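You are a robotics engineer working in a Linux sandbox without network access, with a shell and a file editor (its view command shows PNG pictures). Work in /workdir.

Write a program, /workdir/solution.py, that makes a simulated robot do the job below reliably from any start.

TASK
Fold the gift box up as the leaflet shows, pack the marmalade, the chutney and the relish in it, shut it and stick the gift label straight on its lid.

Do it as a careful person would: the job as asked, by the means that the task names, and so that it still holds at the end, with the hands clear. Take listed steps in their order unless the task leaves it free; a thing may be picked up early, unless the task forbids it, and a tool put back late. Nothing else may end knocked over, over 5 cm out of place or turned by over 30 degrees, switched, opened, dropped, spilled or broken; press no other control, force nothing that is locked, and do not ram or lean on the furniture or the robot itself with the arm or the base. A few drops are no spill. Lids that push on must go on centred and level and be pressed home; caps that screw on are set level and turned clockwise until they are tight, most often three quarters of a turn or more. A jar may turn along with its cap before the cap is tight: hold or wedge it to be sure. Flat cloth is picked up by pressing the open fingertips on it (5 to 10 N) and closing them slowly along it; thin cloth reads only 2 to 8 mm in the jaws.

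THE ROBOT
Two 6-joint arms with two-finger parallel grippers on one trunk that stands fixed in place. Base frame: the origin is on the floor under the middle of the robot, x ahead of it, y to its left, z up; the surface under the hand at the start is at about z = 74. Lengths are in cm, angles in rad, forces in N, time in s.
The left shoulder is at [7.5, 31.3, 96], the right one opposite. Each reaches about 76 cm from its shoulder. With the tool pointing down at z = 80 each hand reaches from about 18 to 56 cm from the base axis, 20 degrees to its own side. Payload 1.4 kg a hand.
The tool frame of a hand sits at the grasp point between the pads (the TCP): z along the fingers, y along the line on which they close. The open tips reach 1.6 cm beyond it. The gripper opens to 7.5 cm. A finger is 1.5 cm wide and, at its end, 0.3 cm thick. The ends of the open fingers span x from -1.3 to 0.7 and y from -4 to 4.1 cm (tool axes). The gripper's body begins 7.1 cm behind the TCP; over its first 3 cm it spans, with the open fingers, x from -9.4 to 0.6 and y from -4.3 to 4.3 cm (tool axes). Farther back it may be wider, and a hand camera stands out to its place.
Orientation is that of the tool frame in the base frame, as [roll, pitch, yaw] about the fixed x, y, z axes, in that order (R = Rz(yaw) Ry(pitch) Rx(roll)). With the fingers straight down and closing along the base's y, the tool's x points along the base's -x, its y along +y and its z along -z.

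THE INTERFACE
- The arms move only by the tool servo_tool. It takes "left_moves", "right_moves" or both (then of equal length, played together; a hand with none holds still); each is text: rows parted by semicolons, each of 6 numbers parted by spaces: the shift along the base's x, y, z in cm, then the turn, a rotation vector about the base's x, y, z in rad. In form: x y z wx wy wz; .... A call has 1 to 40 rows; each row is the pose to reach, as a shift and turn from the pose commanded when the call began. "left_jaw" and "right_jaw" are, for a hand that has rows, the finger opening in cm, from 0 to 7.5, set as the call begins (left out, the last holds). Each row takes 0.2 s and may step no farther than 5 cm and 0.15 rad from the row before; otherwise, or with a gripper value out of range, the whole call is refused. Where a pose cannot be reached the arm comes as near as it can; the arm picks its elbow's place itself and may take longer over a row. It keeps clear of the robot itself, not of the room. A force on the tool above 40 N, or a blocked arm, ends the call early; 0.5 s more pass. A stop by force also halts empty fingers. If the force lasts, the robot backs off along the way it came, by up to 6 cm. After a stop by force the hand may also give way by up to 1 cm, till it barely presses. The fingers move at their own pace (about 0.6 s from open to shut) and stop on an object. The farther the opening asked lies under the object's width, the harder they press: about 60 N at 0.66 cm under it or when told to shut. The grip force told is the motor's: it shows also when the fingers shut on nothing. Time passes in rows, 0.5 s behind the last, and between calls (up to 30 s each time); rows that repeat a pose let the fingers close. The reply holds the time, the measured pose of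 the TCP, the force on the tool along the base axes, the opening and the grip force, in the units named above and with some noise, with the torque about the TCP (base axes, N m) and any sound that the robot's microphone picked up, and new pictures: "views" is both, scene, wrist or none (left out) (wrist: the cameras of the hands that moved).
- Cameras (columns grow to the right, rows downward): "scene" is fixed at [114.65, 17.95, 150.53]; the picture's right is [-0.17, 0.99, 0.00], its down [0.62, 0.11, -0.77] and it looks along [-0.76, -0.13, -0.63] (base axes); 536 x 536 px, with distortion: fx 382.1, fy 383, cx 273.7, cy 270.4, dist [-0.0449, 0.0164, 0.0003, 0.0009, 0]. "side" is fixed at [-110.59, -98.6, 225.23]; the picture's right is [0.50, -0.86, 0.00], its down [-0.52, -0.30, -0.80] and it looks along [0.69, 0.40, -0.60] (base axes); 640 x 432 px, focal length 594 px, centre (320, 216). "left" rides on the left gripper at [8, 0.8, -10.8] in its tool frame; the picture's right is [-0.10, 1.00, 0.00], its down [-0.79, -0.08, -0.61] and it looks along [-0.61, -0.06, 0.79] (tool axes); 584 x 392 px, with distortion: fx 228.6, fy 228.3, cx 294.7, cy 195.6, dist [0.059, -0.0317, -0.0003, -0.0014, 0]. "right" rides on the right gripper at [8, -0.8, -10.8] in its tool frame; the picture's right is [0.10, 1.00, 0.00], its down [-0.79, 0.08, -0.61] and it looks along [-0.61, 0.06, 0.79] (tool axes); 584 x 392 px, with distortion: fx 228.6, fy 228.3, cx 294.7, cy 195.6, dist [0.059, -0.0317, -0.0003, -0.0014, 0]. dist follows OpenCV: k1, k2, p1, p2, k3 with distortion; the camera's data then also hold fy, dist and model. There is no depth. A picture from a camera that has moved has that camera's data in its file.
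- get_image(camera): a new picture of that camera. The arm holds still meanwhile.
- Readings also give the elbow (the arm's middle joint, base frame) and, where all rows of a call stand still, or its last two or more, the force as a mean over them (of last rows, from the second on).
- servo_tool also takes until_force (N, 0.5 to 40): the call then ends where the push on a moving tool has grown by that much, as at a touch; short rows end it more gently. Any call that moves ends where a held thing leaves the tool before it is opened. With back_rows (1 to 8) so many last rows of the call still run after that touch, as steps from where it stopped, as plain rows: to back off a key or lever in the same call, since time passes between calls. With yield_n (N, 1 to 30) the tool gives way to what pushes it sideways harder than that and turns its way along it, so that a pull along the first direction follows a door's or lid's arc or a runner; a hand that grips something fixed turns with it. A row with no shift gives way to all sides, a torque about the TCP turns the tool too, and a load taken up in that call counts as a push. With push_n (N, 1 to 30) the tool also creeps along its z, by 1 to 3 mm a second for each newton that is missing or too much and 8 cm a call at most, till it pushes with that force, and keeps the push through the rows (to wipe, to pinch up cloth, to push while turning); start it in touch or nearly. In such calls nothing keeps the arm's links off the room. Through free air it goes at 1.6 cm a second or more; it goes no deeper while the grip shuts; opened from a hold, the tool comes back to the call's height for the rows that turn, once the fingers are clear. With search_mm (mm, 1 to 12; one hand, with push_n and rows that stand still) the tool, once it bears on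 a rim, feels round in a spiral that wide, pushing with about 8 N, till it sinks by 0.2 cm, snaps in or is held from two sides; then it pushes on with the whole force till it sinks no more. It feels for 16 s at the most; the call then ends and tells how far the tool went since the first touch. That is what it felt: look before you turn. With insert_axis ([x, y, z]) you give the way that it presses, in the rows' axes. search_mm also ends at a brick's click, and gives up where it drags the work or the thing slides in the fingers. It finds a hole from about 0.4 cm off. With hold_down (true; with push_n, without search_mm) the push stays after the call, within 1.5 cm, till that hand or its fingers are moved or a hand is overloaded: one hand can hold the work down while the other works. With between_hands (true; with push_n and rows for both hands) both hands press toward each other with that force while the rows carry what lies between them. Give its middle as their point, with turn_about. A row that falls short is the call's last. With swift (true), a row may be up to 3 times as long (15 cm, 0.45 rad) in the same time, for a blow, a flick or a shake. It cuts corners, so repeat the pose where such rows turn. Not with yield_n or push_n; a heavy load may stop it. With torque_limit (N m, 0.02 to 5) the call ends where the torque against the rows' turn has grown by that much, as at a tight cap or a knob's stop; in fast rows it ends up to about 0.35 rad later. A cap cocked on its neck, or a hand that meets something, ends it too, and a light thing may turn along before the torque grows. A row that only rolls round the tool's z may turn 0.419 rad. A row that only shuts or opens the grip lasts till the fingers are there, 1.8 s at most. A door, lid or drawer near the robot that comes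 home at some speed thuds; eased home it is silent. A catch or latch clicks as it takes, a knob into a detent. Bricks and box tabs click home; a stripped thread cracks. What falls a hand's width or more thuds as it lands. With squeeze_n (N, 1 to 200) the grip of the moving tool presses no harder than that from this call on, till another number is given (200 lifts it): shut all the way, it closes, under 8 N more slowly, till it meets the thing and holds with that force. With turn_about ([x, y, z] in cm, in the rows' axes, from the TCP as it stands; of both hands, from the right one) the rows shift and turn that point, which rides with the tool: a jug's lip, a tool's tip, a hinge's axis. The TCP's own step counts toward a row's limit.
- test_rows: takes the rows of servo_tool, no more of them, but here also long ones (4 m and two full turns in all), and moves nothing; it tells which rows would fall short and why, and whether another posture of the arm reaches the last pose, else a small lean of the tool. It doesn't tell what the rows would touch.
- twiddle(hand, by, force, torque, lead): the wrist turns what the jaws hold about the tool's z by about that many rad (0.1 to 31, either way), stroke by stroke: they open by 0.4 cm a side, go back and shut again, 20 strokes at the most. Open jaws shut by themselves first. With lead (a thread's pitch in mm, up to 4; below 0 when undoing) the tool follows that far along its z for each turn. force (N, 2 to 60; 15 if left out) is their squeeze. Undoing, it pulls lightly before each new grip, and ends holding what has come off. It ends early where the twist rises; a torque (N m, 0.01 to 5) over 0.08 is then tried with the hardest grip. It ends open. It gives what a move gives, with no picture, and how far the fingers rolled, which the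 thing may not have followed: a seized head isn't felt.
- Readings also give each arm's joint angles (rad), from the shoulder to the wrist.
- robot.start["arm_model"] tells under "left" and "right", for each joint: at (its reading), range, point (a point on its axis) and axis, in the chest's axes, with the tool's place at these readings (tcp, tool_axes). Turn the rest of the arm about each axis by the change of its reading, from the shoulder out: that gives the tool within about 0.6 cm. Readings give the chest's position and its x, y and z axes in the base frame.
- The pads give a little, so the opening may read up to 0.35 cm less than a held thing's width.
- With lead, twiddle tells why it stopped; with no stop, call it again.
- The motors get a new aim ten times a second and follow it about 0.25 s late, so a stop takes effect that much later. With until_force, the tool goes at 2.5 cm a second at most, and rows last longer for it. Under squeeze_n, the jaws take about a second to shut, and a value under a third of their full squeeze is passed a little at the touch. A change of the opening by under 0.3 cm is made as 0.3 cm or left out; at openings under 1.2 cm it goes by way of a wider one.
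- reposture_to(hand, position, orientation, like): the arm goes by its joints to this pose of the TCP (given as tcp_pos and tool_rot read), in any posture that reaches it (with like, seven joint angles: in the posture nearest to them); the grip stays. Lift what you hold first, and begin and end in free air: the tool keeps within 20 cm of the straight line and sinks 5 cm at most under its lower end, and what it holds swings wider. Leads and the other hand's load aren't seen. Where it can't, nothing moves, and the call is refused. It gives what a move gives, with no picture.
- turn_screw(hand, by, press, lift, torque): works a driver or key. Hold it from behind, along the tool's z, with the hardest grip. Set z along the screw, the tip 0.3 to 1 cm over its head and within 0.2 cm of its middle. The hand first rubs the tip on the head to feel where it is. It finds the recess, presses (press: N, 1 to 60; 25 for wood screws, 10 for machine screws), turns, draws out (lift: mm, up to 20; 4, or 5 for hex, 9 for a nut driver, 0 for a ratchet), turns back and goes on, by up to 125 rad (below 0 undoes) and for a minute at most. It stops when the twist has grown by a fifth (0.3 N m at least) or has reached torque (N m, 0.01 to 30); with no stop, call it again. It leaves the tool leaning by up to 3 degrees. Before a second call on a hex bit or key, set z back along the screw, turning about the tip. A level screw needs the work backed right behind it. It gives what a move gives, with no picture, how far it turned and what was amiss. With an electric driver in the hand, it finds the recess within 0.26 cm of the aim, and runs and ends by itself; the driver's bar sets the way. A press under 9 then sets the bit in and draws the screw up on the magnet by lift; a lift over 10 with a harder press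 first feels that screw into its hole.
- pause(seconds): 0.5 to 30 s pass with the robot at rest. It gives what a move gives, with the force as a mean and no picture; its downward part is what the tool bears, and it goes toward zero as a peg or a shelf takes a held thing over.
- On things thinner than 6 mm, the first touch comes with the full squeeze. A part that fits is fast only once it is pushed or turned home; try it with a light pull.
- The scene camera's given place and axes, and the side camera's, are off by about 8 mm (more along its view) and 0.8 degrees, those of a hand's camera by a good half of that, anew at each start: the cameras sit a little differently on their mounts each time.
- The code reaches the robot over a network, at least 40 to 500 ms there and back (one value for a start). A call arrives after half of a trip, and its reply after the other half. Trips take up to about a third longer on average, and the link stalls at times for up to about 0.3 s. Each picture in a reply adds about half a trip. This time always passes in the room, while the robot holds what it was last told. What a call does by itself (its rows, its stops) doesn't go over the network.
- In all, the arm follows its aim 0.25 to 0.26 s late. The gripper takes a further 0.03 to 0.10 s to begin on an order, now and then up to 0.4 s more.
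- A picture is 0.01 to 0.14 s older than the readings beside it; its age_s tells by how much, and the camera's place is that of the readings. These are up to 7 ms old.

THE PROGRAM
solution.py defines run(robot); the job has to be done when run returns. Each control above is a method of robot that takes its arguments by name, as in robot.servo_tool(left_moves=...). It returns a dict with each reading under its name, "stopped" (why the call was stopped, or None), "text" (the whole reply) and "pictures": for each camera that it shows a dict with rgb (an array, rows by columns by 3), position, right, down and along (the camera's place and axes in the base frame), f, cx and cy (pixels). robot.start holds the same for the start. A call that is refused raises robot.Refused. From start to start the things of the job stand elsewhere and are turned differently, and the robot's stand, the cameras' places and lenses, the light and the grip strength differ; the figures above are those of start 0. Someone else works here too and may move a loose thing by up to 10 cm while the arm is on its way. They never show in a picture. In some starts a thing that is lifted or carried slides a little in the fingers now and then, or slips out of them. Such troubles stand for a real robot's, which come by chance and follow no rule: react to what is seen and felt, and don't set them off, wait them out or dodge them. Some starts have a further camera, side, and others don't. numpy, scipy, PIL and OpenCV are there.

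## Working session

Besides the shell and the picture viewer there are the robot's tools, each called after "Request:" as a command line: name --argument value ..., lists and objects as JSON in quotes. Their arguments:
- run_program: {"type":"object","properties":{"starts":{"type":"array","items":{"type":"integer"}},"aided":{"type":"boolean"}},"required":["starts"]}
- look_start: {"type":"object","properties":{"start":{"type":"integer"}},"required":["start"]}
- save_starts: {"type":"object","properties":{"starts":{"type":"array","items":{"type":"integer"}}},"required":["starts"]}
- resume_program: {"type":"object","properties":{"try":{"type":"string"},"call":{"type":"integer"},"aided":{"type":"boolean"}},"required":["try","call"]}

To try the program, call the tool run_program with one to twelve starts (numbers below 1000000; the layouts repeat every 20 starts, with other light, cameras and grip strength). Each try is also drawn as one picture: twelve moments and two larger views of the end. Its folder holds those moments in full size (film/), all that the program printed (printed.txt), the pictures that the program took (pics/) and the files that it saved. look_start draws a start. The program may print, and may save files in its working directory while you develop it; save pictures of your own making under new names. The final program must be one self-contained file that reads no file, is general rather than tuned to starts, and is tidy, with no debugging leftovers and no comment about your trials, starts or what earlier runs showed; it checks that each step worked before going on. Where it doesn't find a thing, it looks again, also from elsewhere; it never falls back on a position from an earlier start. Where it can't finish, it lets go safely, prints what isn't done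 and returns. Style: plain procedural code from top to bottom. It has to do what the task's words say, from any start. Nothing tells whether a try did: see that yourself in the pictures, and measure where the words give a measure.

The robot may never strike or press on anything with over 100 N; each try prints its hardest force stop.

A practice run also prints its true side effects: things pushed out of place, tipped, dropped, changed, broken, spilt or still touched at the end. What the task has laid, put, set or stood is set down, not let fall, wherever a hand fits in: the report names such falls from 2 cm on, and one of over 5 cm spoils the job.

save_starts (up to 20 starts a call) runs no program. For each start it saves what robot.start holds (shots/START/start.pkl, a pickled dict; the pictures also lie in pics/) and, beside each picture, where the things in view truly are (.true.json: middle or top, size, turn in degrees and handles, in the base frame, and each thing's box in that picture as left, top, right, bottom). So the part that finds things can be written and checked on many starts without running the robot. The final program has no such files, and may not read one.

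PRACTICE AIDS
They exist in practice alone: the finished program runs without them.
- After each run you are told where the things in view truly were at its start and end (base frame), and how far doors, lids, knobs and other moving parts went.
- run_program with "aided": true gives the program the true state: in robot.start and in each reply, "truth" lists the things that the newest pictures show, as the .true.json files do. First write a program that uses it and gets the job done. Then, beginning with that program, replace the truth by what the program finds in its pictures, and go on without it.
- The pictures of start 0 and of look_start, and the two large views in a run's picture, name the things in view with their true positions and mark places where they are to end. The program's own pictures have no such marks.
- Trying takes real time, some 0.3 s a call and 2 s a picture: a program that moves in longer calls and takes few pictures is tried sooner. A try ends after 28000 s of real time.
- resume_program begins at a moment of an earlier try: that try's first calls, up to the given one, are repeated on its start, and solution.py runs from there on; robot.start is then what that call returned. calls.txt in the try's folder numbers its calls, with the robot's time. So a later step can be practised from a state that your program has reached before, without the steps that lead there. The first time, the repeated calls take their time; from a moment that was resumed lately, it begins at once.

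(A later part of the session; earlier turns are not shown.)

```bash
cd /workdir && cat src/a_kin.py src/b_box.py
```

```text
"""Folds the gift box, packs the three jars, shuts the lid and sticks the label on it."""
import re
from collections import namedtuple
from contextlib import suppress
from copy import deepcopy
from functools import lru_cache, partial
from itertools import groupby

import cv2
import numpy as np
from scipy.optimize import least_squares
from scipy.spatial.distance import cdist
from scipy.spatial.transform import Rotation

DEG = np.pi / 180
TABLE = 74.0
SIDE = {'left': 1, 'right': -1}
EX, EY, EZ = np.eye(3)
ZERO = np.zeros(3)
S = {}  # what is known of the robot and of the things on the table


class Trouble(Exception):
    """A step could not be done."""


# ---------------------------------------------------------------- poses

def unit(v):
    return np.asarray(v, float) / np.linalg.norm(v, axis=-1, keepdims=True)


def wrap(angle):
    return (angle + np.pi) % (2 * np.pi) - np.pi


def turn(axis, angle):
    """Rotation matrix, or a stack of them, about a unit axis."""
    angle = np.asarray(angle, float)[..., None, None]
    K = np.array([[0, -axis[2], axis[1]], [axis[2], 0, -axis[0]], [-axis[1], axis[0], 0]])
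    return np.eye(3) + np.sin(angle) * K + (1 - np.cos(angle)) * (K @ K)


def rotvec(v):
    return cv2.Rodrigues(np.asarray(v, float))[0]


def logrot(R):
    return Rotation.from_matrix(R).as_rotvec()


def pose(R, p):
    T = np.zeros(np.broadcast_shapes(np.shape(R)[:-2], np.shape(p)[:-1]) + (4, 4))
    T[..., :3, :3], T[..., :3, 3], T[..., 3, 3] = R, p, 1
    return T


def shift(p):
    return pose(np.eye(3), p)


def on_table(x, y, yaw):
    return pose(turn(EZ, yaw), [x, y, TABLE])


def heading(T):
    return np.arctan2(T[1, 0], T[0, 0])


def inv(T):
    return pose(T[:3, :3].T, -T[:3, :3].T @ T[:3, 3])


def apply(T, points):
    points = np.asarray(points, float)
    if T.ndim == 2:
        return (points.reshape(-1, 3) @ T[:3, :3].T + T[:3, 3]).reshape(points.shape)
    return points @ np.swapaxes(T[..., :3, :3], -1, -2) + (T[..., None, :3, 3] if points.ndim > 1 else T[..., :3, 3])


def nudge(T, x):
    return T @ pose(rotvec(x[3:]), x[:3])


def placed(R, p, point):
    """The pose with axes R that has its own point at p."""
    return pose(R, p - R @ np.asarray(point, float))


# ---------------------------------------------------------------- the arms' kinematics

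DOWN = np.diag([-1., 1., -1.])
TIP = np.array([0, 0, 1.6])
Q_LOW = np.array([-2.583, -1.536, 0.035, -1.536, 0.035, -2.059])
Q_HIGH = np.array([3.019, 2.059, 3.054, 1.536, 3.107, 2.059])
AXES = {hand: [-s * EZ, EY, EY, EY, s * EZ, -s * EX] for hand, s in SIDE.items()}
MASSES = [(1, 1.24, [0, 0, 13.2]), (2, 0.85, [12.2, 0, 5.4]), (3, 0.46, [5.8, 0, 3]), (4, 0.35, [3.5, 0, 0]), (5, 0.75, [9, 0, 0])]
STIFFNESS = np.array([8000., 8000, 8000, 1000, 1000, 1000])  # N cm per rad


def links(hand, q):
    """Frames of the six joints and of the tool."""
    places = [[6, 30 * SIDE[hand], 96], [2, 0, 0], [0, 0, 26.4], [24.5, 0, 6], [7.4, 0, 0], [0, 0, 0]]
    frames = [S[hand]['base']]
    for j, zero in enumerate([0, 0, np.pi / 2, 0, np.pi / 2, 0]):
        frames.append(frames[-1] @ pose(turn(AXES[hand][j], q[..., j] - zero), places[j]))
    return frames[1:] + [frames[-1] @ pose(turn(EY, np.pi / 2), [16.63, 0, -4.4])]


def fk(hand, q):
    return links(hand, q)[-1]


def ik(hand, T):
    """Joint angles for tool poses, and the least margin to a limit (below 0: out of reach)."""
    s, T = SIDE[hand], inv(S[hand]['base']) @ T
    x, y, z = np.moveaxis(apply(T, [-4.4, 0, -16.63]) - [6, 30 * s, 96], -1, 0)
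    yaw = np.arctan2(y, x)
    R = turn(EZ, -yaw) @ T[..., :3, :3] @ turn(EY, -np.pi / 2)
    pitch = wrap(np.arctan2(-R[..., 2, 0], R[..., 0, 0]) - np.pi / 2) + np.pi / 2
    aside = np.arcsin(np.clip(R[..., 1, 0], -1, 1))
    R = turn(EZ, -aside) @ turn(EY, -pitch) @ R
    roll = np.arctan2(R[..., 2, 1], R[..., 1, 1])
    out, up = np.hypot(x, y) - 2 - 7.4 * np.cos(pitch), z + 7.4 * np.sin(pitch)
    upper, fore, span = 26.4, np.hypot(24.5, 6), np.hypot(out, up)
    bend = np.arccos(np.clip((span ** 2 - upper ** 2 - fore ** 2) / (2 * upper * fore), -1, 1))
    shoulder = np.arctan2(out, up) - np.arctan2(fore * np.sin(bend), upper + fore * np.cos(bend))
    elbow = bend + np.arctan2(6, 24.5)
    q = np.stack([-s * yaw, shoulder, elbow, pitch - shoulder - elbow + np.pi / 2, np.pi / 2 + s * aside, -s * roll], -1)
    return q, np.minimum(np.minimum(q - Q_LOW, Q_HIGH - q).min(-1), (upper + fore - span) / 10)


def give(hand, q, force, point):
    """How far the joints give when a point of the tool pushes with a force."""
    frames = links(hand, q)
    at = (frames[6][..., :3, :3] @ np.asarray(point)[..., None])[..., 0] + frames[6][..., :3, 3]
    torques = [(np.cross(at - T[..., :3, 3], force) * (T[..., :3, :3] @ axis)).sum(-1) for T, axis in zip(frames, AXES[hand])]
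    return np.stack(torques, -1) / STIFFNESS


def gravity(hand, q):
    """Torques of the arm's own weight, in N m."""
    frames, torques = links(hand, q), np.zeros(6)
    for k, mass, middle in MASSES:
        for j in range(1, k + 1):
            axis, arm = frames[j][:3, :3] @ AXES[hand][j], apply(frames[k], middle) - frames[j][:3, 3]
            torques[j] += 0.0981 * mass * (arm[0] * axis[1] - arm[1] * axis[0])
    return torques


# ---------------------------------------------------------------- the blank
# The box's frame: x from the front wall to the back wall, y to the left, z up from the table.

CARD = 0.28
Panel = namedtuple('Panel', 'parent hinge out corners')  # as it lies flat: a point of its crease, the way from there, its outline


def whole(half):
    return half + [(x, -y) for x, y in half[::-1] if y]


def cut_blank():
    panels = {'base': (None, (0, 0), EX, whole([(-5.65, 9.82), (5.65, 9.82)])),
              'front': ('base', (-5.65, 0), -EX, whole([(-12.1, 9.49), (-5.65, 9.49)])),
              'back': ('base', (5.65, 0), EX, whole([(5.65, 9.49), (12.13, 9.49)])),
              'lid': ('back', (12.13, 0), EX, whole([(12.13, 8.72), (23.13, 8.72)])),
              'tuck': ('lid', (23.13, 0), EX, whole([(23.13, 8.25), (26.9, 8.25), (27.9, 7.98), (28.63, 7.25), (28.9, 6.25)]))}
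    ear = [(6.1, 9.49), (6.1, 14.25), (6.5, 14.67), (10.27, 14.67), (11.78, 12.1), (11.9, 9.49)]
    wing = [(12.4, 8.72), (12.85, 10.45), (13.9, 11.93), (15.4, 13.15), (17.1, 14.25), (20.42, 14.25), (22.4, 8.72)]
    for side, s in SIDE.items():
        for name, parent, x, corners in [('front ear', 'front', -5.65, [(-x, y) for x, y in ear[::-1]]), ('back ear', 'back', 5.65, ear), ('wing', 'lid', 12.13, wing),
                                         ('outer', 'base', 0, [(-5.77, 9.82), (-5.77, 16.33), (5.77, 16.33), (5.77, 9.82)]),
                                         ('top', side + ' outer', 0, [(-5.39, 16.33), (-5.39, 17), (5.39, 17), (5.39, 16.33)]),
                                         ('inner', side + ' top', 0, [(-5.39, 17), (-5.09, 23.2), (5.09, 23.2), (5.39, 17)])]:
            panels[side + ' ' + name] = (parent, (x, s * corners[0][1]), s * EY, [(x, s * y) for x, y in corners[::s]])
    return {name: Panel(parent, np.r_[hinge, CARD / 2], out, np.array(corners)) for name, (parent, hinge, out, corners) in panels.items()}


PANELS = cut_blank()


@lru_cache(4096)
def hinged(name, degrees):
    panel = PANELS[name]
    return placed(turn([panel.out[1], -panel.out[0], 0], degrees * DEG), panel.hinge, panel.hinge)


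def panel_frames(changes=None):
    """For each panel, the pose that takes it from the flat blank to where it is; changes may give other folds (degrees) and another 'box' pose."""
    folds = {**S['folds'], 'box': S['box'], **(changes or {})}
    frames = {None: folds['box']}
    for name, panel in PANELS.items():
        frames[name] = frames[panel.parent] @ hinged(name, folds[name])
    del frames[None]
    return frames


def crease(name, changes=None):
    """Frame on a panel's crease: x along the unfolded panel, y along the crease, z to the side that it folds to."""
    panel = PANELS[name]
    return panel_frames(changes)[panel.parent] @ pose(np.array([panel.out, np.cross(EZ, panel.out), EZ]).T, panel.hinge)


def lying(least=0.97):
    """The panels that are about level."""
    return tuple(name for name, frame in panel_frames().items() if abs(frame[2, 2]) > least)


def folded(degrees):
    return turn(-EY, np.asarray(degrees) * DEG)


def edge_normals(corners):
    along = unit(np.roll(corners, -1, 0) - corners)
    return np.c_[-along[:, 1], along[:, 0]]


def outside(corners, points):
    """About how far points lie outside a convex, clockwise outline."""
    normals = edge_normals(corners)
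    beyond = normals @ np.reshape(points[..., :2], (-1, 2)).T - (corners * normals).sum(1)[:, None]
    return beyond.max(0).reshape(points.shape[:-1])


def panel_length(name):
    return ((PANELS[name].corners - PANELS[name].hinge[:2]) @ PANELS[name].out[:2]).max()


def roll(side):
    """How far a side's inner wall is turned against its outer wall."""
    return S['folds'][side + ' top'] + S['folds'][side + ' inner']


def locked(side):
    return roll(side) > 165 and S['folds'][side + ' outer'] > 80


def rest_after(name, degrees):
    """Where a panel springs back to from an angle."""
    return max(S['folds'][name], 0.58 * (degrees - 14)) if degrees >= 0 else min(S['folds'][name], 0.58 * (degrees + 14))


def resistance(name, degrees, farthest=None):
    """The torque, in N cm, with which a crease resists being held at an angle, also on the way back from a farther one; it softens as it takes a set."""
    panel, rest = PANELS[name], rest_after(name, farthest or degrees)
    return np.ptp(panel.corners @ panel.out[1::-1]) * (np.interp(max(abs(rest), S['worn'][name]), [0, 27], [0.073, 0.0125]) * (degrees - rest) + 0.08 * np.sign(degrees - (farthest or rest)))


def note_fold(name, degrees):
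    S['folds'][name] = rest_after(name, degrees)
    S['worn'][name] = max(S['worn'][name], abs(S['folds'][name]))


# ---------------------------------------------------------------- room to move

def balls(xs, ys, zs, radius, margin):
    return [(x, y, z, radius, margin) for x in xs for y in ys for z in zs]


FINGER = np.array(balls([-.3, .3], [.15], [1.35], .3, .2) + balls([-1.1, -.4, .2], [.2], [.5], .4, .25) + balls([-2, -1, .1], [.35], [-.6], .5, .3)
                  + balls([-3.1, -1.6, -.1], [.5], [-1.9], .7, .4) + balls([-4.4, -2.4, -.4], [.85], [-3.3], 1, .5)
                  + balls([-6.6, -4.6, -2.6, -.7], [1.25], [-4.9], 1.3, .6) + balls([-8.2, -5.7, -3.2, -.9], [1.4], [-6.4], 1.6, .7))
PALM = np.array(balls([-8, -5.6, -3.2, -.9], [-2.9, 0, 2.9], [-7.4], 1.7, .7) + balls([-4.4], [0], [-10.5, -13.5, -16.6], 3.3, .9)
                + balls([0, 2, 4, 6], [0], [-12.4], 1.2, .9) + balls([8.6], [0], [-11.8], 2.1, .9))
WRIST = np.array([(3.7, 0, 1, 3.6, 1.2), (3.2, 0, 6.5, 3.8, 1.2), (7.4, 0, 6.5, 4.1, 1.2)])
FOREARM = np.array([(0, 0, 0, 6.5, 1.2), (4.5, 0, 5, 5.2, 1.2), (24.5, 0, 6, 4.5, 1.2)] + balls([8, 12, 16, 20], [0], [6], 3.8, 1.2))
LOAD = np.array([(-4.4, 0, -12, 3.1, 1)])  # while the hand is empty, this ball lies within it
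RADII, MARGINS = np.concatenate([FINGER, FINGER, PALM, LOAD, WRIST, FOREARM])[:, 3:].T
ON_FINGER = np.arange(len(RADII)) < 2 * len(FINGER)
ON_CAMERA = 2 * len(FINGER) + len(PALM) - 1
BULKY = (RADII > 0.9) | (RADII < 0.35)
Block = namedtuple('Block', 'pose low high')
TRUNK = [Block(np.eye(4), [-8, -43, 80], [17, 43, 86]), Block(np.eye(4), [-5, -5, 80], [5, 5, 200])]

# A tool pose, the jaws' opening, the push and the tool's point that gives it, the folds that differ there and the panels that the fingers may touch.
Step = namedtuple('Step', 'pose jaw force point folds touch', defaults=(0, ZERO, TIP, None, ()))


def other(hand):
    return 'left' if hand == 'right' else 'right'


def body(hand, q, jaw):
    """Middles of the balls that cover the arm from its elbow on."""
    frames = links(hand, q)
    finger = FINGER[:, :3] + np.multiply.outer(jaw, EY / 2)[..., None, :]
    parts = [(6, finger), (6, finger * [1, -1, 1]), (6, PALM[:, :3]), (6, [S[hand]['load']]), (3, WRIST[:, :3]), (2, FOREARM[:, :3])]
    return np.concatenate([apply(frames[k], points) for k, points in parts], -2)


def block_distance(block, points):
    points = np.moveaxis(apply(inv(block.pose), points), -1, 0)
    beyond = np.array([np.maximum(low - part, part - high) for part, low, high in zip(points, block.low, block.high)])
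    return np.sqrt((np.maximum(beyond, 0) ** 2).sum(0)) + np.minimum(beyond.max(0), 0)


def panel_distance(name, frame, points):
    points = apply(inv(frame), points)
    return np.hypot(np.maximum(outside(PANELS[name].corners, points), 0), points[..., 2] - CARD / 2) - CARD / 2


def arms_gap(middles, others):
    these = middles[..., BULKY, :]
    gaps = (cdist(others[BULKY], these.reshape(-1, 3)) - RADII[BULKY, None]).min(0)
    return (gaps.reshape(these.shape[:-1]) - RADII[BULKY]).min(-1)


def bodies(hand, step):
    """The arm's balls as they truly are and as they are commanded, and the least margin to a joint's limit."""
    q, margin = ik(hand, step.pose)
    middles = body(hand, q, step.jaw)
    q = q - S[hand]['offset'] + (give(hand, q, step.force, step.point) if np.any(step.force) else 0)
    aimed = apply(inv(S[hand]['base']), body(hand, q, step.jaw))
    return middles, aimed, np.minimum(margin, np.minimum(q - Q_LOW, Q_HIGH - q).min(-1))


def arms_slack(these, those):
    return np.minimum(arms_gap(these[0], those[0]) - 1.5, arms_gap(these[1], those[1]) - 2.5)


def card_slack(middles, frames, touch):
    gaps = [panel_distance(name, frame, middles) + (name in touch) * ON_FINGER * 9 for name, frame in frames.items()]
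    return (np.min(gaps, 0) - RADII - MARGINS).min(-1)


def slack(hand, step, alone=False):
    """Room to spare, in cm, for a step or a stack of like steps; below 0 the arm is too near to something or to a limit."""
    middles, aimed, margin = bodies(hand, step)
    gaps = np.min([middles[..., 2] - TABLE + 0.6 * ON_FINGER] + [block_distance(block, middles) - S['caution'] for block in S['blocks'].values()], 0)
    own = np.linalg.norm(aimed[..., ON_CAMERA, None, :] - aimed[..., -len(FOREARM):, :], axis=-1) - RADII[ON_CAMERA] - FOREARM[:, 3]
    borne = 1 - outside(S['table'], step.pose[..., :3, 3]) + 999 * (np.asarray(step.force)[..., 2] > -5)
    return np.min([(gaps - RADII - MARGINS).min(-1), borne, card_slack(middles, panel_frames(step.folds), step.touch), 20 * margin - 1 - S['caution'], own.min(-1) - 0.5]
                  + [(block_distance(block, points) - RADII).min(-1) - 0.8 - S['caution'] for block in TRUNK for points in (middles, aimed)]
                  + ([] if alone else [arms_slack((middles, aimed), S[other(hand)]['body'])]), 0)


def slack_of_reachable(hand, step, wanted=True, alone=False):
    spare = np.full(len(step.pose), -9.0)
    able = wanted & (ik(hand, step.pose)[1] > 0.04)
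    if able.any():
        parts = [np.asarray(part)[able] if np.ndim(part) > plain else part for part, plain in zip(step, (2, 0, 1, 1))]
        spare[able] = slack(hand, Step(*parts, *step[4:]), alone)
    return spare


def tightness(spare):
    return np.exp(-2 * np.maximum(spare, -8))


def rate(hand, plans):
    """The room that each of several plans with like steps has at each step, the other arm left aside."""
    spare = [np.zeros(len(plans))]
    for steps in zip(*plans):
        stack = Step(*(np.array(part) for part in list(zip(*steps))[:4]), *steps[0][4:])
        spare.append(slack_of_reachable(hand, stack, spare[-1] > -2, True))
    return np.array(spare[1:])


def joint_distance(a, b):
    return np.linalg.norm((a - b) * [40, 40, 35, 25, 20, 10], axis=-1)


def joint_line(a, b, spacing):
    return np.linspace(a, b, int(joint_distance(a, b) / spacing) + 2)[1:]


def find_way(hand, start, goal, jaw):
    """Joint angles to pass through on a free way: two random trees are grown till they meet, and the corners are cut."""
    def spare(q):
        return slack(hand, Step(fk(hand, q), jaw))
    ends = [(q, spare(q) - 0.15) for q in (start, goal)]

    def free(a, b):
        q = joint_line(a, b, 1.0)
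        return (spare(q) >= np.min([np.minimum(room + 0.06 * joint_distance(q, end), 1.0) for end, room in ends], 0)).all()
    if free(start, goal):
        return [goal]
    chance = np.random.default_rng(0)
    trees = [[[start]], [[goal]]]
    for count in range(3000):
        tree, far_tree = trees[count % 2], trees[1 - count % 2]
        branch = tree[chance.integers(len(tree))]
        size = chance.choice([2, 5, 10])
        T = fk(hand, branch[-1])
        q, margin = ik(hand, pose(rotvec(chance.normal(0, 0.03 * size, 3)) @ T[:3, :3], T[:3, 3] + size * (chance.normal(0, 0.7, 3) + 0.6 * EZ)))
        if margin < 0.1 or not free(branch[-1], q):
            continue
        tree.append(branch + [q])
        for far in sorted(far_tree, key=lambda far: joint_distance(far[-1], q))[:3]:
            if free(q, far[-1]):
                way = (tree[-1] + far[::-1])[::-1 if count % 2 else 1]
                short, at = [], 0
                while at < len(way) - 1:
                    at = next(k for k in range(len(way) - 1, at, -1) if k == at + 1 or free(way[at], way[k]))
                    short.append(way[at])
                return short
    raise Trouble('the %s hand finds no free way' % hand)
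```

```bash
cd /workdir && cat src/c_ctl.py src/d_cam.py
```

```text
# ---------------------------------------------------------------- moving the soft arms

FLEX = np.array([0, 0.03, 0.01, 0.19, 0.26, 0]) * DEG  # bend that the motors don't read, per N m
PLAY = np.array([0.17, 0.03, 0.03, 0.11, 0.15, 0]) * DEG  # and play that they don't read
DRAG = np.array([0.35, 1.15, 1.05, 0.85, 0.95, 0.87]) * DEG  # how far friction keeps each joint behind its aim


def motor_angles(hand):
    return np.delete(np.array(S['reply'][hand + '_joint angles']), 2)


def unread(hand, q):
    torques = gravity(hand, q)
    return S[hand]['offset'] + FLEX * torques + PLAY * np.r_[-S[hand]['swung'], np.tanh(20 * torques[1:])]


def true_angles(hand):
    q = motor_angles(hand)
    return q + unread(hand, q)


def where(hand):
    return fk(hand, true_angles(hand)) if S['robot'] else S[hand]['goal'].pose


def as_read(hand, q):
    return inv(S[hand]['base']) @ fk(hand, q)


def opening(hand):
    return S['reply'][hand + '_finger_gap'] if S['robot'] else S[hand]['goal'].jaw


def check(condition, complaint):
    """In a rehearsal, all goes as planned."""
    if S['robot'] and not condition:
        raise Trouble(complaint)


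def set_goal(hand, step):
    S[hand].update(goal=step, body=bodies(hand, step))


def anchor(hand):
    """Gives the arm its present pose as an absolute aim, so that later rows start from a known pose."""
    q = np.clip(motor_angles(hand), Q_LOW + 0.02, Q_HIGH - 0.02)
    T = as_read(hand, q)
    with suppress(S['robot'].Refused):
        S['reply'] = S['robot'].reposture_to(hand=hand, position=T[:3, 3].tolist(), like=np.insert(q, 2, 0).tolist(),
                                             orientation=Rotation.from_matrix(T[:3, :3]).as_euler('xyz').tolist())
    S[hand].update(aim=T, want=q, way=np.zeros(6))
    set_goal(hand, S[hand]['goal']._replace(pose=where(hand), force=ZERO))


def begin(robot):
    start = robot.start
    cameras = {name: camera_pose(picture) for name, picture in start['pictures'].items()}
    S.update(robot=robot, reply=start, cameras=cameras, caution=0, clicks=0, retry=0, tries={}, blocks={}, table=rectangle(0, 99, 99), folds=dict.fromkeys(PANELS, 0), worn=dict.fromkeys(PANELS, 0), most=dict.fromkeys(PANELS, 0))
    for hand in SIDE:
        T = pose(Rotation.from_euler('xyz', start[hand + '_tool_rot']).as_matrix(), start[hand + '_tcp_pos'])
        S[hand] = dict(offset=np.zeros(6), base=np.eye(4), swung=0, mount=inv(T) @ cameras.pop(hand), drag=DRAG, bias=np.zeros(6),
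                       goal=Step(T, opening(hand)), holding=False, laden=False, load=LOAD[0, :3])
        anchor(hand)


def between(A, B, t):
    return placed(rotvec(t * logrot(B[:3, :3] @ A[:3, :3].T)) @ A[:3, :3], (1 - t) * apply(A, TIP) + t * apply(B, TIP), TIP)


def apart(A, B):
    return max(np.linalg.norm(apply(A, p) - apply(B, p)) for p in (TIP, ZERO)), np.linalg.norm(logrot(B[:3, :3] @ A[:3, :3].T))


def aim_for(hand, T, force, point):
    """The pose to command so that the tool truly comes to T against the joints' friction and pushes with force."""
    arm = S[hand]
    q = ik(hand, T)[0]
    q = q - unread(hand, q) + give(hand, q, force, point)
    change = (q - arm['want']) / (0.15 * DEG)
    arm.update(way=np.clip(arm['way'] + change, -1, 1), swung=np.clip(arm['swung'] + 0.3 * change[0], -1, 1), want=q)
    drag = arm['drag'] * [1, 0.28 + 0.1 * abs(gravity(hand, q)[1]), 1, 1, 1, 1]
    return as_read(hand, np.clip(q + arm['way'] * drag + arm['bias'], Q_LOW + 0.005, Q_HIGH - 0.005))


def rows_to(aims):
    """The aims of each hand, with as many aims between them as the limits on a row ask for."""
    rows = {hand: [S[hand]['aim']] for hand in aims}
    for together in zip(*aims.values()):
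        count = max(int(max(length / 4.6, angle / 0.145)) + 1 for length, angle in (apart(rows[hand][-1], T) for hand, T in zip(aims, together)))
        for hand, T in zip(aims, together):
            rows[hand] += [between(rows[hand][-1], T, (k + 1) / count) for k in range(count)]
    return {hand: poses[1:] for hand, poses in rows.items()}


def send(aims, **options):
    """Plays lists of aims, one list for each hand. Card that only brushes past both fingers can stop a call, which is then taken up again."""
    while S['robot'] and all(aims.values()):
        rows = rows_to(aims)
        for hand in rows:
            start, part = S[hand]['aim'], rows[hand][:40]
            options[hand + '_moves'] = '; '.join(' '.join('%.5f' % v for v in np.r_[T[:3, 3] - start[:3, 3], logrot(T[:3, :3] @ start[:3, :3].T)]) for T in part)
            S[hand]['aim'] = part[-1]
        reply = S['reply'] = S['robot'].servo_tool(**options)
        stop, done = reply['stopped'], 40
        S['clicks'] += reply['text'].count('click')
        if any(float(cm) + 8 * float(rad) > 1.5 for cm, rad in re.findall(r'short by ([\d.]+) cm and ([\d.]+) rad', reply['text'])):
            stop = 'out of reach'
        if stop:
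            rows = {hand: rows.get(hand, [S[hand]['aim']] * max(map(len, rows.values()))) for hand in SIDE}
            goals = {hand: S[hand]['goal'] for hand in SIDE}
            for hand in SIDE:
                anchor(hand)
            let_go = re.search(r'row (\d+) \((\w+) hand\): the held thing left', stop)
            if not let_go or S[let_go[2]]['laden']:
                raise Trouble('a move ended early: ' + stop)
            done = int(let_go[1]) - 1
            for hand in SIDE:
                set_goal(hand, goals[hand])
        aims = {hand: poses[done:] for hand, poses in rows.items()}


def move(ways, pace=1.0, spin=0.035, rest=1, **options):
    """Takes hands through lists of steps, at pace cm and spin rad a row; the jaws go to the last step's opening at once. A hand that holds the box pushes back."""
    if not S['robot']:
        for hand, steps in ways.items():
            set_goal(hand, steps[-1])
        return
    for hand, steps in list(ways.items()):
        holder = S[other(hand)]
        if holder['holding'] and not holder['goal'].jaw and any(np.any(step.force) for step in steps + [S[hand]['goal']]):
            ways.setdefault(other(hand), [holder['goal']._replace(force=np.r_[-step.force[:2], holder['goal'].force[2]]) for step in steps])
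    aims = {hand: [] for hand in ways}
    for hand in ways:
        S[hand]['want'] = motor_angles(hand)
        if ways[hand][-1].jaw != S[hand]['goal'].jaw:
            options[hand + '_jaw'] = float(np.clip(ways[hand][-1].jaw, 0, 7.5))
    for together in zip(*ways.values()):
        legs = [(hand, S[hand]['goal'], step) for hand, step in zip(ways, together)]
        count = max(int(max(*np.divide(apart(a.pose, b.pose), [pace, spin]), np.linalg.norm(b.force - a.force) / 3) - 1e-6) + 1 for _, a, b in legs)
        for hand, a, b in legs:
            aims[hand] += [aim_for(hand, between(a.pose, b.pose, t), a.force + t * (b.force - a.force), b.point) for t in np.arange(1, count + 1) / count]
            set_goal(hand, b)
    send({hand: rows + rows[-1:] * rest for hand, rows in aims.items()}, **options)


def play(hand, steps, **options):
    """Takes a hand through steps, with a call for each opening of the jaws."""
    for _, part in groupby(steps, lambda step: step.jaw):
        move({hand: list(part)}, **options)


def set_jaw(hand, jaw, rows=3, **options):
    """Moves the fingers alone."""
    set_goal(hand, S[hand]['goal']._replace(jaw=jaw))
    send({hand: [S[hand]['aim']] * rows}, **{hand + '_jaw': float(np.clip(jaw, 0, 7.5))}, **options)


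def let_go(hand):
    """Takes a hand off the card that it presses or grips."""
    arm, goal = S[hand], S[hand]['goal']
    arm['holding'] = False
    if (goal.touch or np.any(goal.force)) and not arm['laden']:
        jaw = max(goal.jaw, 3.5 * bool(goal.touch))
        if jaw > goal.jaw or np.any(goal.force):
            move({hand: [Step(goal.pose, jaw)]}, rest=0, squeeze_n=200)
        ends = np.array([shift(4.5 * unit(up * EZ - goal.pose[:3, 2])) @ goal.pose for up in (0, 0.5, 3)])
        room = slack(hand, Step(np.r_[ends, [goal.pose]], jaw))
        if room[-1] < 0.2:
            move({hand: [Step(ends[np.argmax(np.minimum(room[:-1], 0.2))], jaw)]}, rest=0)
        set_goal(hand, Step(*arm['goal'][:2]))


def travel(hand, T, jaw=0):
    """Goes through free air to a pose, and adapts the model of the joints' friction to where the move has ended."""
    arm = S[hand]
    let_go(hand)
    if not S['robot']:
        return move({hand: [Step(T, jaw)]})
    anchor(hand)
    if jaw < arm['goal'].jaw:
        set_jaw(hand, jaw, squeeze_n=200)
    way = [ik(hand, arm['goal'].pose)[0]]
    way += find_way(hand, way[0], ik(hand, T)[0], arm['goal'].jaw)
    angles = np.concatenate([np.r_[joint_line(a, b, 3.5), [b]] for a, b in zip(way, way[1:])])
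    move({hand: [Step(fk(hand, q), arm['goal'].jaw) for q in angles]}, pace=3.5, spin=0.14, rest=0)
    miss = np.clip(arm['want'] - motor_angles(hand), -0.8 * DEG, 0.8 * DEG) * (arm['way'] * (way[-1] - way[-2]) > 2 * DEG)
    arm['drag'] = np.clip(arm['drag'] + 0.15 * miss * arm['way'], 0.5 * DRAG, 1.7 * DRAG)
    arm['bias'] = np.clip(arm['bias'] + 0.15 * miss, -0.5 * DEG, 0.5 * DEG)
    if jaw > arm['goal'].jaw:
        set_jaw(hand, jaw, squeeze_n=200)


def park(hand):
    travel(hand, pose(DOWN, [30, 38 * SIDE[hand], 98]))


def lag(hand):
    goal = S[hand]['goal']
    return apply(goal.pose, goal.point) - apply(where(hand), goal.point)


def follow(hand, steps, **options):
    """Takes a hand through steps one by one, pushing the harder the more it has fallen behind."""
    extra = ZERO
    for step in steps:
        move({hand: [step._replace(force=step.force + extra)]}, rest=0, **options)
        extra = 0.9 * extra + 1.6 * lag(hand)
        extra = extra / max(1, np.linalg.norm(extra) / 6)

# ---------------------------------------------------------------- cameras

View = namedtuple('View', 'rgb pose lens dist name clear')  # clear is 0 where the robot may be in the picture, else 1
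PLATFORM = np.array(balls(range(-5, 16, 4), range(-42, 43, 3), [83.5], 3.6, 0) + balls([0], [0], range(88, 170, 4), 5, 0))[:, :4]


def camera_pose(picture):
    return pose(np.array([picture['right'], picture['down'], picture['along']]).T, picture['position'])


def view_of(name, picture):
    """A picture with the best known pose of its camera."""
    lens = np.array([[picture['f'], 0, picture['cx']], [0, picture.get('fy', picture['f']), picture['cy']], [0, 0, 1]])
    T = where(name) @ S[name]['mount'] if name in SIDE else S['cameras'][name]
    view = View(np.asarray(picture['rgb']), T, lens, np.array(picture.get('dist', np.zeros(5)), float), name, np.ones(np.shape(picture['rgb'])[:2], np.float32))
    parts = [PLATFORM]
    for hand in SIDE:
        q = true_angles(hand)
        parts += [np.c_[body(hand, q, opening(hand)), RADII + 0.25], np.linspace([6, 30 * SIDE[hand], 92, 7], [*links(hand, q)[2][:3, 3], 6], 8)]
    parts = np.concatenate(parts)
    for pixel, (x, y, depth), radius in zip(project(view, parts[:, :3]), apply(inv(T), parts[:, :3]), parts[:, 3]):
        if depth > 1.5 * radius:
            size = picture['f'] * radius / depth * np.array([np.linalg.norm([x, y, depth]) / depth, 1]) + 2
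            cv2.ellipse(view.clear, pixel.round().astype(int).tolist(), size.astype(int).tolist(), np.arctan2(y, x) / DEG, 0, 360, 0, -1)
    return view


def look(name):
    return view_of(name, S['robot'].get_image(camera=name)['pictures'][name])


def project(view, points):
    x, y, z = np.moveaxis(apply(inv(view.pose), points), -1, 0)
    x, y = x / np.maximum(z, 0.01), y / np.maximum(z, 0.01)
    k1, k2, p1, p2, k3 = view.dist
    r2 = np.minimum(x * x + y * y, 2.6)
    scale = 1 + k1 * r2 + k2 * r2 ** 2 + k3 * r2 ** 3
    bent = np.stack([x * scale + 2 * p1 * x * y + p2 * (r2 + 2 * x * x), y * scale + p1 * (r2 + 2 * y * y) + 2 * p2 * x * y], -1)
    return np.where((x * x + y * y < 9)[..., None], bent * np.diag(view.lens)[:2] + view.lens[:2, 2], -999)


def rays(view, pixels):
    straight = cv2.undistortPoints(np.reshape(pixels, (-1, 1, 2)).astype(float), view.lens, view.dist)[:, 0]
    return np.c_[straight, np.ones(len(straight))] @ view.pose[:3, :3].T


def on_level(view, pixels, z):
    way = rays(view, pixels)
    return view.pose[:3, 3] + way * (z - view.pose[2, 3]) / way[:, 2:]


def in_picture(view, pixels, border=3):
    return ((pixels > border) & (pixels < np.array(view.rgb.shape[1::-1]) - border)).all(-1)


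def sample(image, pixels):
    """An image's values at an array of places, rows by columns by 2."""
    return cv2.remap(image, (pixels - 0.5).astype(np.float32), None, cv2.INTER_LINEAR, borderMode=cv2.BORDER_REPLICATE)
```

```bash
cd /workdir && cat src/e_see.py src/f_things.py
```

```text
# ---------------------------------------------------------------- finding things

def rectangle(low_x, high_x, half):
    return np.array([(low_x, -half), (low_x, half), (high_x, half), (high_x, -half)])


def disc(radius, middle=(0, 0)):
    return radius * turn(EZ, np.arange(0, 360, 10) * DEG)[:, :2, 0] + middle


def hull(points):
    return cv2.convexHull(np.float32(points[:, :2]), clockwise=True)[:, 0].astype(float)


def hues(view):
    """The smoothed picture and its redness."""
    rgb = cv2.GaussianBlur(view.rgb.astype(np.float32), (0, 0), 0.6)
    return rgb, (rgb[..., 0] - rgb[..., 1]) / (rgb[..., 0] + rgb[..., 1] + 25)


def likeness(view, thing):
    """How much each pixel has the colour of a thing, from -1 to 1."""
    rgb, red = hues(view)
    r, g, b = np.moveaxis(rgb, -1, 0)
    pale = (b + 10) / (g + 10)
    pale += 0.68 - np.median(np.r_[pale[(red > 0.03) & (red < 0.15) & (g > 130)], 0.68])
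    tests = {'card': [np.where((red > 0.36) & (g - b < 0.16 * (r - b) + 4), 1, np.where((red > 0.03) & (g > 70), -1, -0.1))],
             'tray': [(150 - r) / 40, (r - b - 15) / 10],
             'marmalade': [(r - b - 100) / 30, (g - b - 30) / 20],
             'chutney': [(red - 0.16) / 0.08, (0.25 * (r - b) - g + b) / 6],
             'relish': [(g - r) / 15],
             'label': [(pale - 0.87) / 0.05, (g - 150) / 30],
             'feeder': [np.clip((pale - 0.82) / 0.08, 0, 1) * (g - 140) / 40],
             'leaflet': [(pale - 0.81) / 0.07, (g - 80) / 20]}
    return np.clip(np.min(tests[thing], 0), -1, 1).astype(np.float32)


def match(views, thing, shapes, level, around, spread, yaws, grain=0.5):
    """The level pose near a point at which weighted shapes best cover a thing's colour in the views, and how well they do, up to 1."""
    reach = int(max(np.linalg.norm(corners, axis=1).max() for corners, _ in shapes) / grain) + 2
    steps = grain * np.arange(-reach - int(spread / grain), reach + int(spread / grain) + 1)
    ground = np.dstack(np.meshgrid(around[0] + steps, around[1] + steps, level))
    votes, counts = np.zeros((2, len(steps), len(steps)), np.float32)
    for view in views:
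        pixels = project(view, ground)
        seen = in_picture(view, pixels) * sample(view.clear, pixels)
        votes += seen * sample(likeness(view, thing), pixels)
        counts += seen
    found, votes = [], cv2.GaussianBlur(votes / np.maximum(counts, 1), (0, 0), 0.12 / grain)
    for yaw in yaws:
        pattern = np.zeros((2 * reach + 1,) * 2, np.float32)
        for corners, weight in shapes:
            cv2.fillPoly(pattern, [np.round(16 * (corners @ turn(EZ, yaw)[:2, :2].T / grain + reach)).astype(np.int32)], weight, shift=4)
        _, best, _, at = cv2.minMaxLoc(cv2.matchTemplate(votes, pattern, cv2.TM_CCORR))
        found.append((pose(turn(EZ, yaw), ground[at[1] + reach, at[0] + reach]), best / np.abs(pattern).sum()))
    return max(found, key=lambda one: one[1])


HALF = [(-11.1, 0), (-11.4, .7), (-12.1, 1.0), (-12.09, 9.5), (-11.88, 9.5), (-11.73, 12.16), (-10.29, 14.7), (-6.5, 14.7), (-6.1, 14.25), (-5.78, 14.25),
        (-5.78, 16.33), (-5.38, 16.33), (-5.38, 17), (-5.08, 23.2), (5.08, 23.2), (5.38, 17), (5.38, 16.33), (5.78, 16.33), (5.78, 14.25), (6.1, 14.25), (6.5, 14.7), (10.29, 14.7),
        (11.75, 12.16), (11.9, 9.5), (12.13, 9.5), (12.45, 8.72), (12.78, 10.45), (13.88, 11.94), (15.37, 13.19), (16.98, 14.25), (20.42, 14.25), (22.38, 8.72), (23.13, 8.72),
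        (23.13, 8.25), (26.9, 8.25), (27.9, 7.98), (28.63, 7.25), (28.89, 6.25), (28.89, 0)]
OUTLINE = np.array(whole(HALF))


def edge_samples(poly, gap=0.6, least=1.2, trim=0.35):
    P, N = [], []
    for a, b, n in zip(poly, np.roll(poly, -1, 0), edge_normals(poly)):
        L = np.linalg.norm(b - a)
        if L < least: continue
        for s in np.linspace(trim, L - trim, max(2, int(L / gap))):
            P.append(a + s * (b - a) / L); N.append(n)
    return np.array(P), np.array(N)


def blank_edges(view, reach):
    P, N = edge_samples(OUTLINE)
    keep = ~((np.abs(P[:, 1]) > 23) & (np.abs(np.abs(P[:, 0]) - 3) < 1.4))
    P, N = P[keep], N[keep]
    facing = ((view.pose[:2, 3] - P) * N).sum(1) > 0
    X = np.c_[P, np.where(facing, 0, CARD)]
    uv = project(view, X)
    t = project(view, X + 0.1 * np.c_[-N[:, 1], N[:, 0], 0 * facing]) - uv
    n = np.c_[t[:, 1], -t[:, 0]] / (np.linalg.norm(t, axis=1)[:, None] + 1e-9)
    n *= np.sign(((project(view, X + 0.1 * np.c_[N, 0 * facing]) - uv) * n).sum(1))[:, None]
    f, red = hues(view)
    s = np.arange(-reach - 4, reach + 4.01, 0.5)
    line = uv[:, None] + s[None, :, None] * n[:, None]
    r, g = sample(red, line), sample(f[..., 1], line)
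    k = np.arange(8, len(s) - 8)
    inner, outer = (r[:, k - 6] + r[:, k - 8]) / 2, (r[:, k + 6] + r[:, k + 8]) / 2
    score = (r[:, k - 2] - r[:, k + 2]) * (inner > 0.36) * (outer < 0.3) * (g[:, k + 6] > g[:, k - 6] + 20) * (outer > 0.02) * (1 - 0.3 * np.abs(s[k]) / reach)
    best = k[score.argmax(1)]
    rows = np.arange(len(P))[:, None]
    w = sample((view.rgb[..., 1].astype(np.float32) / 255) ** 2.2, line)[rows, best[:, None] + np.arange(-6, 7)]
    lo, hi = w[:, :2].mean(1), w[:, -2:].mean(1)
    frac = np.clip((w - lo[:, None]) / (hi - lo + 1e-6)[:, None], -0.3, 1.3)
    found = uv + (s[best] + 0.5 * (6.8 - frac.sum(1)))[:, None] * n
    ok = (score.max(1) > 0.08) & in_picture(view, found, 5)
    return X[ok], found[ok], n[ok]


def sight_blank(view):
    """A camera's pose in the frame of the flat blank and the weight of that knowledge, if the blank shows well."""
    blank = match([view], 'card', [(OUTLINE, 1)], TABLE, S['box'][:2, 3], 14, heading(S['box']) + np.arange(-24, 25, 2) * DEG)[0]
    view = view._replace(pose=inv(blank) @ view.pose)
    for reach in (16, 10, 5, 3, 2):
        points, pixels, normals = blank_edges(view, reach)
        if len(points) < 70:
            return None
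        fit = least_squares(lambda x: np.r_[((project(view._replace(pose=nudge(view.pose, x)), points) - pixels) * normals).sum(1), x / [3, 3, 3, 0.15, 0.15, 0.15]],
                            np.zeros(6), loss='cauchy', f_scale=reach / 4)
        view = view._replace(pose=nudge(view.pose, fit.x))
    if np.percentile(np.abs(fit.fun), 80) > 0.7:
        return None
    doubt = 0.3 * np.linalg.inv(fit.jac.T @ fit.jac + 1e-6 * np.eye(6)) + np.diag([0.04] * 3 + [0.0015] * 3) ** 2
    return view.pose, np.linalg.cholesky(np.linalg.inv(doubt)).T


def solve_arms(sights):
    """Finds the joints' offsets, the places of the shoulders and cameras and the blank's pose that fit the hands' sights of the blank."""
    blank, mounts = S['box'], {hand: S[hand]['mount'] for hand in SIDE}
    homes = {hand: ik(hand, pose(DOWN, [33, 30 * s, 85]))[0] for hand, s in SIDE.items()}  # here the readings tell the tool's place best
    sagged = {hand: q + unread(hand, q) for hand, q in homes.items()}

    def misses(x):
        S['box'] = blank @ pose(turn(EZ, x[2]), [x[0], x[1], 0])
        parts = [x[3:] / np.tile([0.45 * DEG] * 3 + [2.5 * DEG] * 3 + [0.3, 0.3, 0.65] + [0.3 * DEG] * 3 + [0.15] * 3, 2)]
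        for hand, errors in zip(SIDE, x[3:].reshape(2, -1)):
            base = placed(turn(EY, -0.83 * DEG), as_read(hand, homes[hand])[:3, 3] + errors[12:], as_read(hand, sagged[hand] + errors[:6])[:3, 3])
            S[hand].update(offset=errors[:6], mount=nudge(mounts[hand], errors[6:12]), base=base)
            angles, cameras, weights = map(np.array, zip(*sights[hand]))
            miss = np.linalg.inv(S['box'] @ cameras) @ fk(hand, angles + errors[:6]) @ S[hand]['mount']
            parts.append((weights @ np.c_[miss[:, :3, 3], logrot(miss[:, :3, :3])][..., None]).ravel())
        return np.concatenate(parts)
    fit = least_squares(misses, np.zeros(33), loss='soft_l1', f_scale=2)
    print('cal %.2f n=%d' % (np.sqrt(np.mean(misses(fit.x) ** 2)), sum(map(len, sights.values()))))
    for hand in SIDE:
        anchor(hand)


def point_camera(hand, target, eye, roll=None):
    """Takes a hand's camera to about eye, so that it has target above the fingers; roll is a wish for the last joint."""
    eyes = eye + np.mgrid[-9:10:3, -9:10:4.5, -4:9:4].reshape(3, -1, 1).transpose(1, 2, 0)
    along = unit(target - eyes)
    sideways = unit(np.cross(along, EX + 0.01 * EY))
    axes = np.stack([np.cross(sideways, along), sideways, along], -1) @ turn(EZ, np.arange(0, 360, 20) * DEG) @ turn(EY, 18 * DEG)
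    poses = placed(axes, eyes, S[hand]['mount'][:3, 3]).reshape(-1, 4, 4)
    q, margin = ik(hand, poses)
    costs = np.linalg.norm(apply(poses, S[hand]['mount'][:3, 3]) - eye, axis=1) + (2 * abs(q[:, 5]) if roll is None else 12 * abs(q[:, 5] - roll)) + 999 * (margin < 0.13)
    poses = poses[np.argsort(costs)[:400]]
    roomy = slack_of_reachable(hand, Step(poses)) > 1.2
    if roomy.any():
        travel(hand, poses[roomy.argmax()])
    else:
        print('no view', hand, eye)
        park(hand)


def calibrate():
    """Learns the errors of the arms and of the cameras from many looks at the flat blank, and gives those looks."""
    S['box'], fit = match([view_of(*item) for item in S['robot'].start['pictures'].items()], 'card', [(OUTLINE, 1)], TABLE, (40, 0), 45, np.arange(-90, 91, 3) * DEG)
    S['blocks'] = {'things': Block(np.eye(4), [0, -99, 0], [99, 99, TABLE + 8]), 'leaflet': Block(np.eye(4), [S['box'][0, 3] + 30, -99, 0], [199, 99, TABLE + 28])}
    target, sights, looks = apply(S['box'], [4, 0, 0]), {hand: [] for hand in SIDE}, []
    park('right')
    for hand, s in SIDE.items():
        for x, y, z, roll in [(8, 24, 22, -1.6), (-6, 10, 32, -0.9), (6, 8, 28, 0), (-8, 16, 24, 0.6), (-4, 4, 30, 1.5), (4, 20, 28, 1.3)]:
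            point_camera(hand, target, target + [x, s * y, z], roll)
            looks.append((look(hand), true_angles(hand)))
            sight = sight_blank(looks[-1][0])
            sights[hand] += [(true_angles(hand), *sight)] if sight else []
        park(hand)
    solve_arms(sights)
    views = [view._replace(pose=fk(view.name, q + S[view.name]['offset']) @ S[view.name]['mount']) for view, q in looks]
    for name in list(S['cameras']):
        view = look(name)
        sight = sight_blank(view)
        del S['cameras'][name]
        if sight:
            S['cameras'][name] = S['box'] @ sight[0]
            views.append(view._replace(pose=S['cameras'][name]))
    return views


# ---------------------------------------------------------------- the things round the box

def find_leaflet(views):
    shapes = [(rectangle(-2.5, 1.5, 24), -1), (rectangle(0, 2.5, 21), 1)]
    return match(views, 'leaflet', shapes, TABLE, S['box'][:2, 3] + [40, 0], 35, np.arange(-45, 46, 2) * DEG)


def find_tray(views):
    shapes = [(rectangle(-16, 16, 8.5), -1), (rectangle(-13, 13, 5.5), 1), (rectangle(-10, 10, 2), 0)]
    return match(views, 'tray', shapes, TABLE + 0.8, (45, 0), 70, np.arange(0, 180, 3) * DEG)


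def find_feeder(views):
    shapes = [(rectangle(-1, 9.5, 5.8), -0.6), (LABEL, 1)]
    return match(views, 'feeder', shapes, LABEL_LEVEL, (45, 0), 75, np.arange(0, 360, 6) * DEG)


def find_jar(views, name, around, spread):
    """The lid must have the jar's colour, and what lies round the jar must not."""
    foot = np.r_[around, JAR_TOP - JAR_HEIGHT]
    leans = [(view.pose[:2, 3] - around) * JAR_HEIGHT / (view.pose[2, 3] - foot[2]) for view in views]
    shapes = [(disc(3.4), -1), (hull(np.r_[disc(JAR_RADIUS), disc(2, np.mean(leans, 0))]), 0), (disc(JAR_RADIUS), 1)]
    return match(views, name, shapes, JAR_TOP, around, spread, [0], 0.1)


def find_label(views, near):
    shapes = [(LABEL + 0.6 * np.sign(LABEL), -1), (LABEL, 1), (LABEL - 0.9 * np.sign(LABEL), 0)]
    return match(views, 'label', shapes, near[2, 3], near[:2, 3], 2, heading(near) + np.arange(-10, 10.1, 0.5) * DEG, 0.05)


def jar_block(place):
    return Block(shift(place), [-2, -2, -JAR_HEIGHT], [2, 2, 0])


def packed(name):
    return outside(PANELS['base'].corners, apply(inv(S['box']), S['blocks'][name].pose[:3, 3])) < -1


def note_label(label):
    S['blocks']['feeder'] = Block(label, [-1.2, -6, -7.5], [9.8, 6, -0.4])


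def find_things(views):
    (leaflet, _), (tray, _), (label, _) = find_leaflet(views), find_tray(views), find_feeder(views)
    S['blocks'] = {'leaflet': Block(leaflet @ pose(turn(EY, 26 * DEG), ZERO), [-0.5, -22, 0], [16, 22, 32]), 'tray': Block(tray, [-13.5, -6, -1], [13.5, 6, 0.5])}
    note_label(label)
    for name in JARS:
        S['blocks'][name] = jar_block(find_jar(views, name, tray[:2, 3], 20)[0][:3, 3])
    feet = [(S['box'], OUTLINE), (leaflet, rectangle(0, 10, 21)), (tray, rectangle(-13, 13, 5.5)), (label, rectangle(-1, 9.5, 5.8))]
    S['table'] = hull(np.concatenate([corners @ T[:2, :2].T + T[:2, 3] for T, corners in feet]))


def survey(hands=tuple(SIDE)):
    """Looks how the box stands and how far each crease is folded."""
    for hand in hands:
        let_go(hand)
    if not S['robot']:
        return [park(hand) for hand in hands]
    target = apply(S['box'], [2, 0, 2])
    for hand in sorted(hands, key=lambda hand: -where(hand)[2, 3]):
        point_camera(hand, target, target + [-8, 19 * SIDE[hand], 28])
    track([look(name) for name in [*hands, *S['cameras']]])
```

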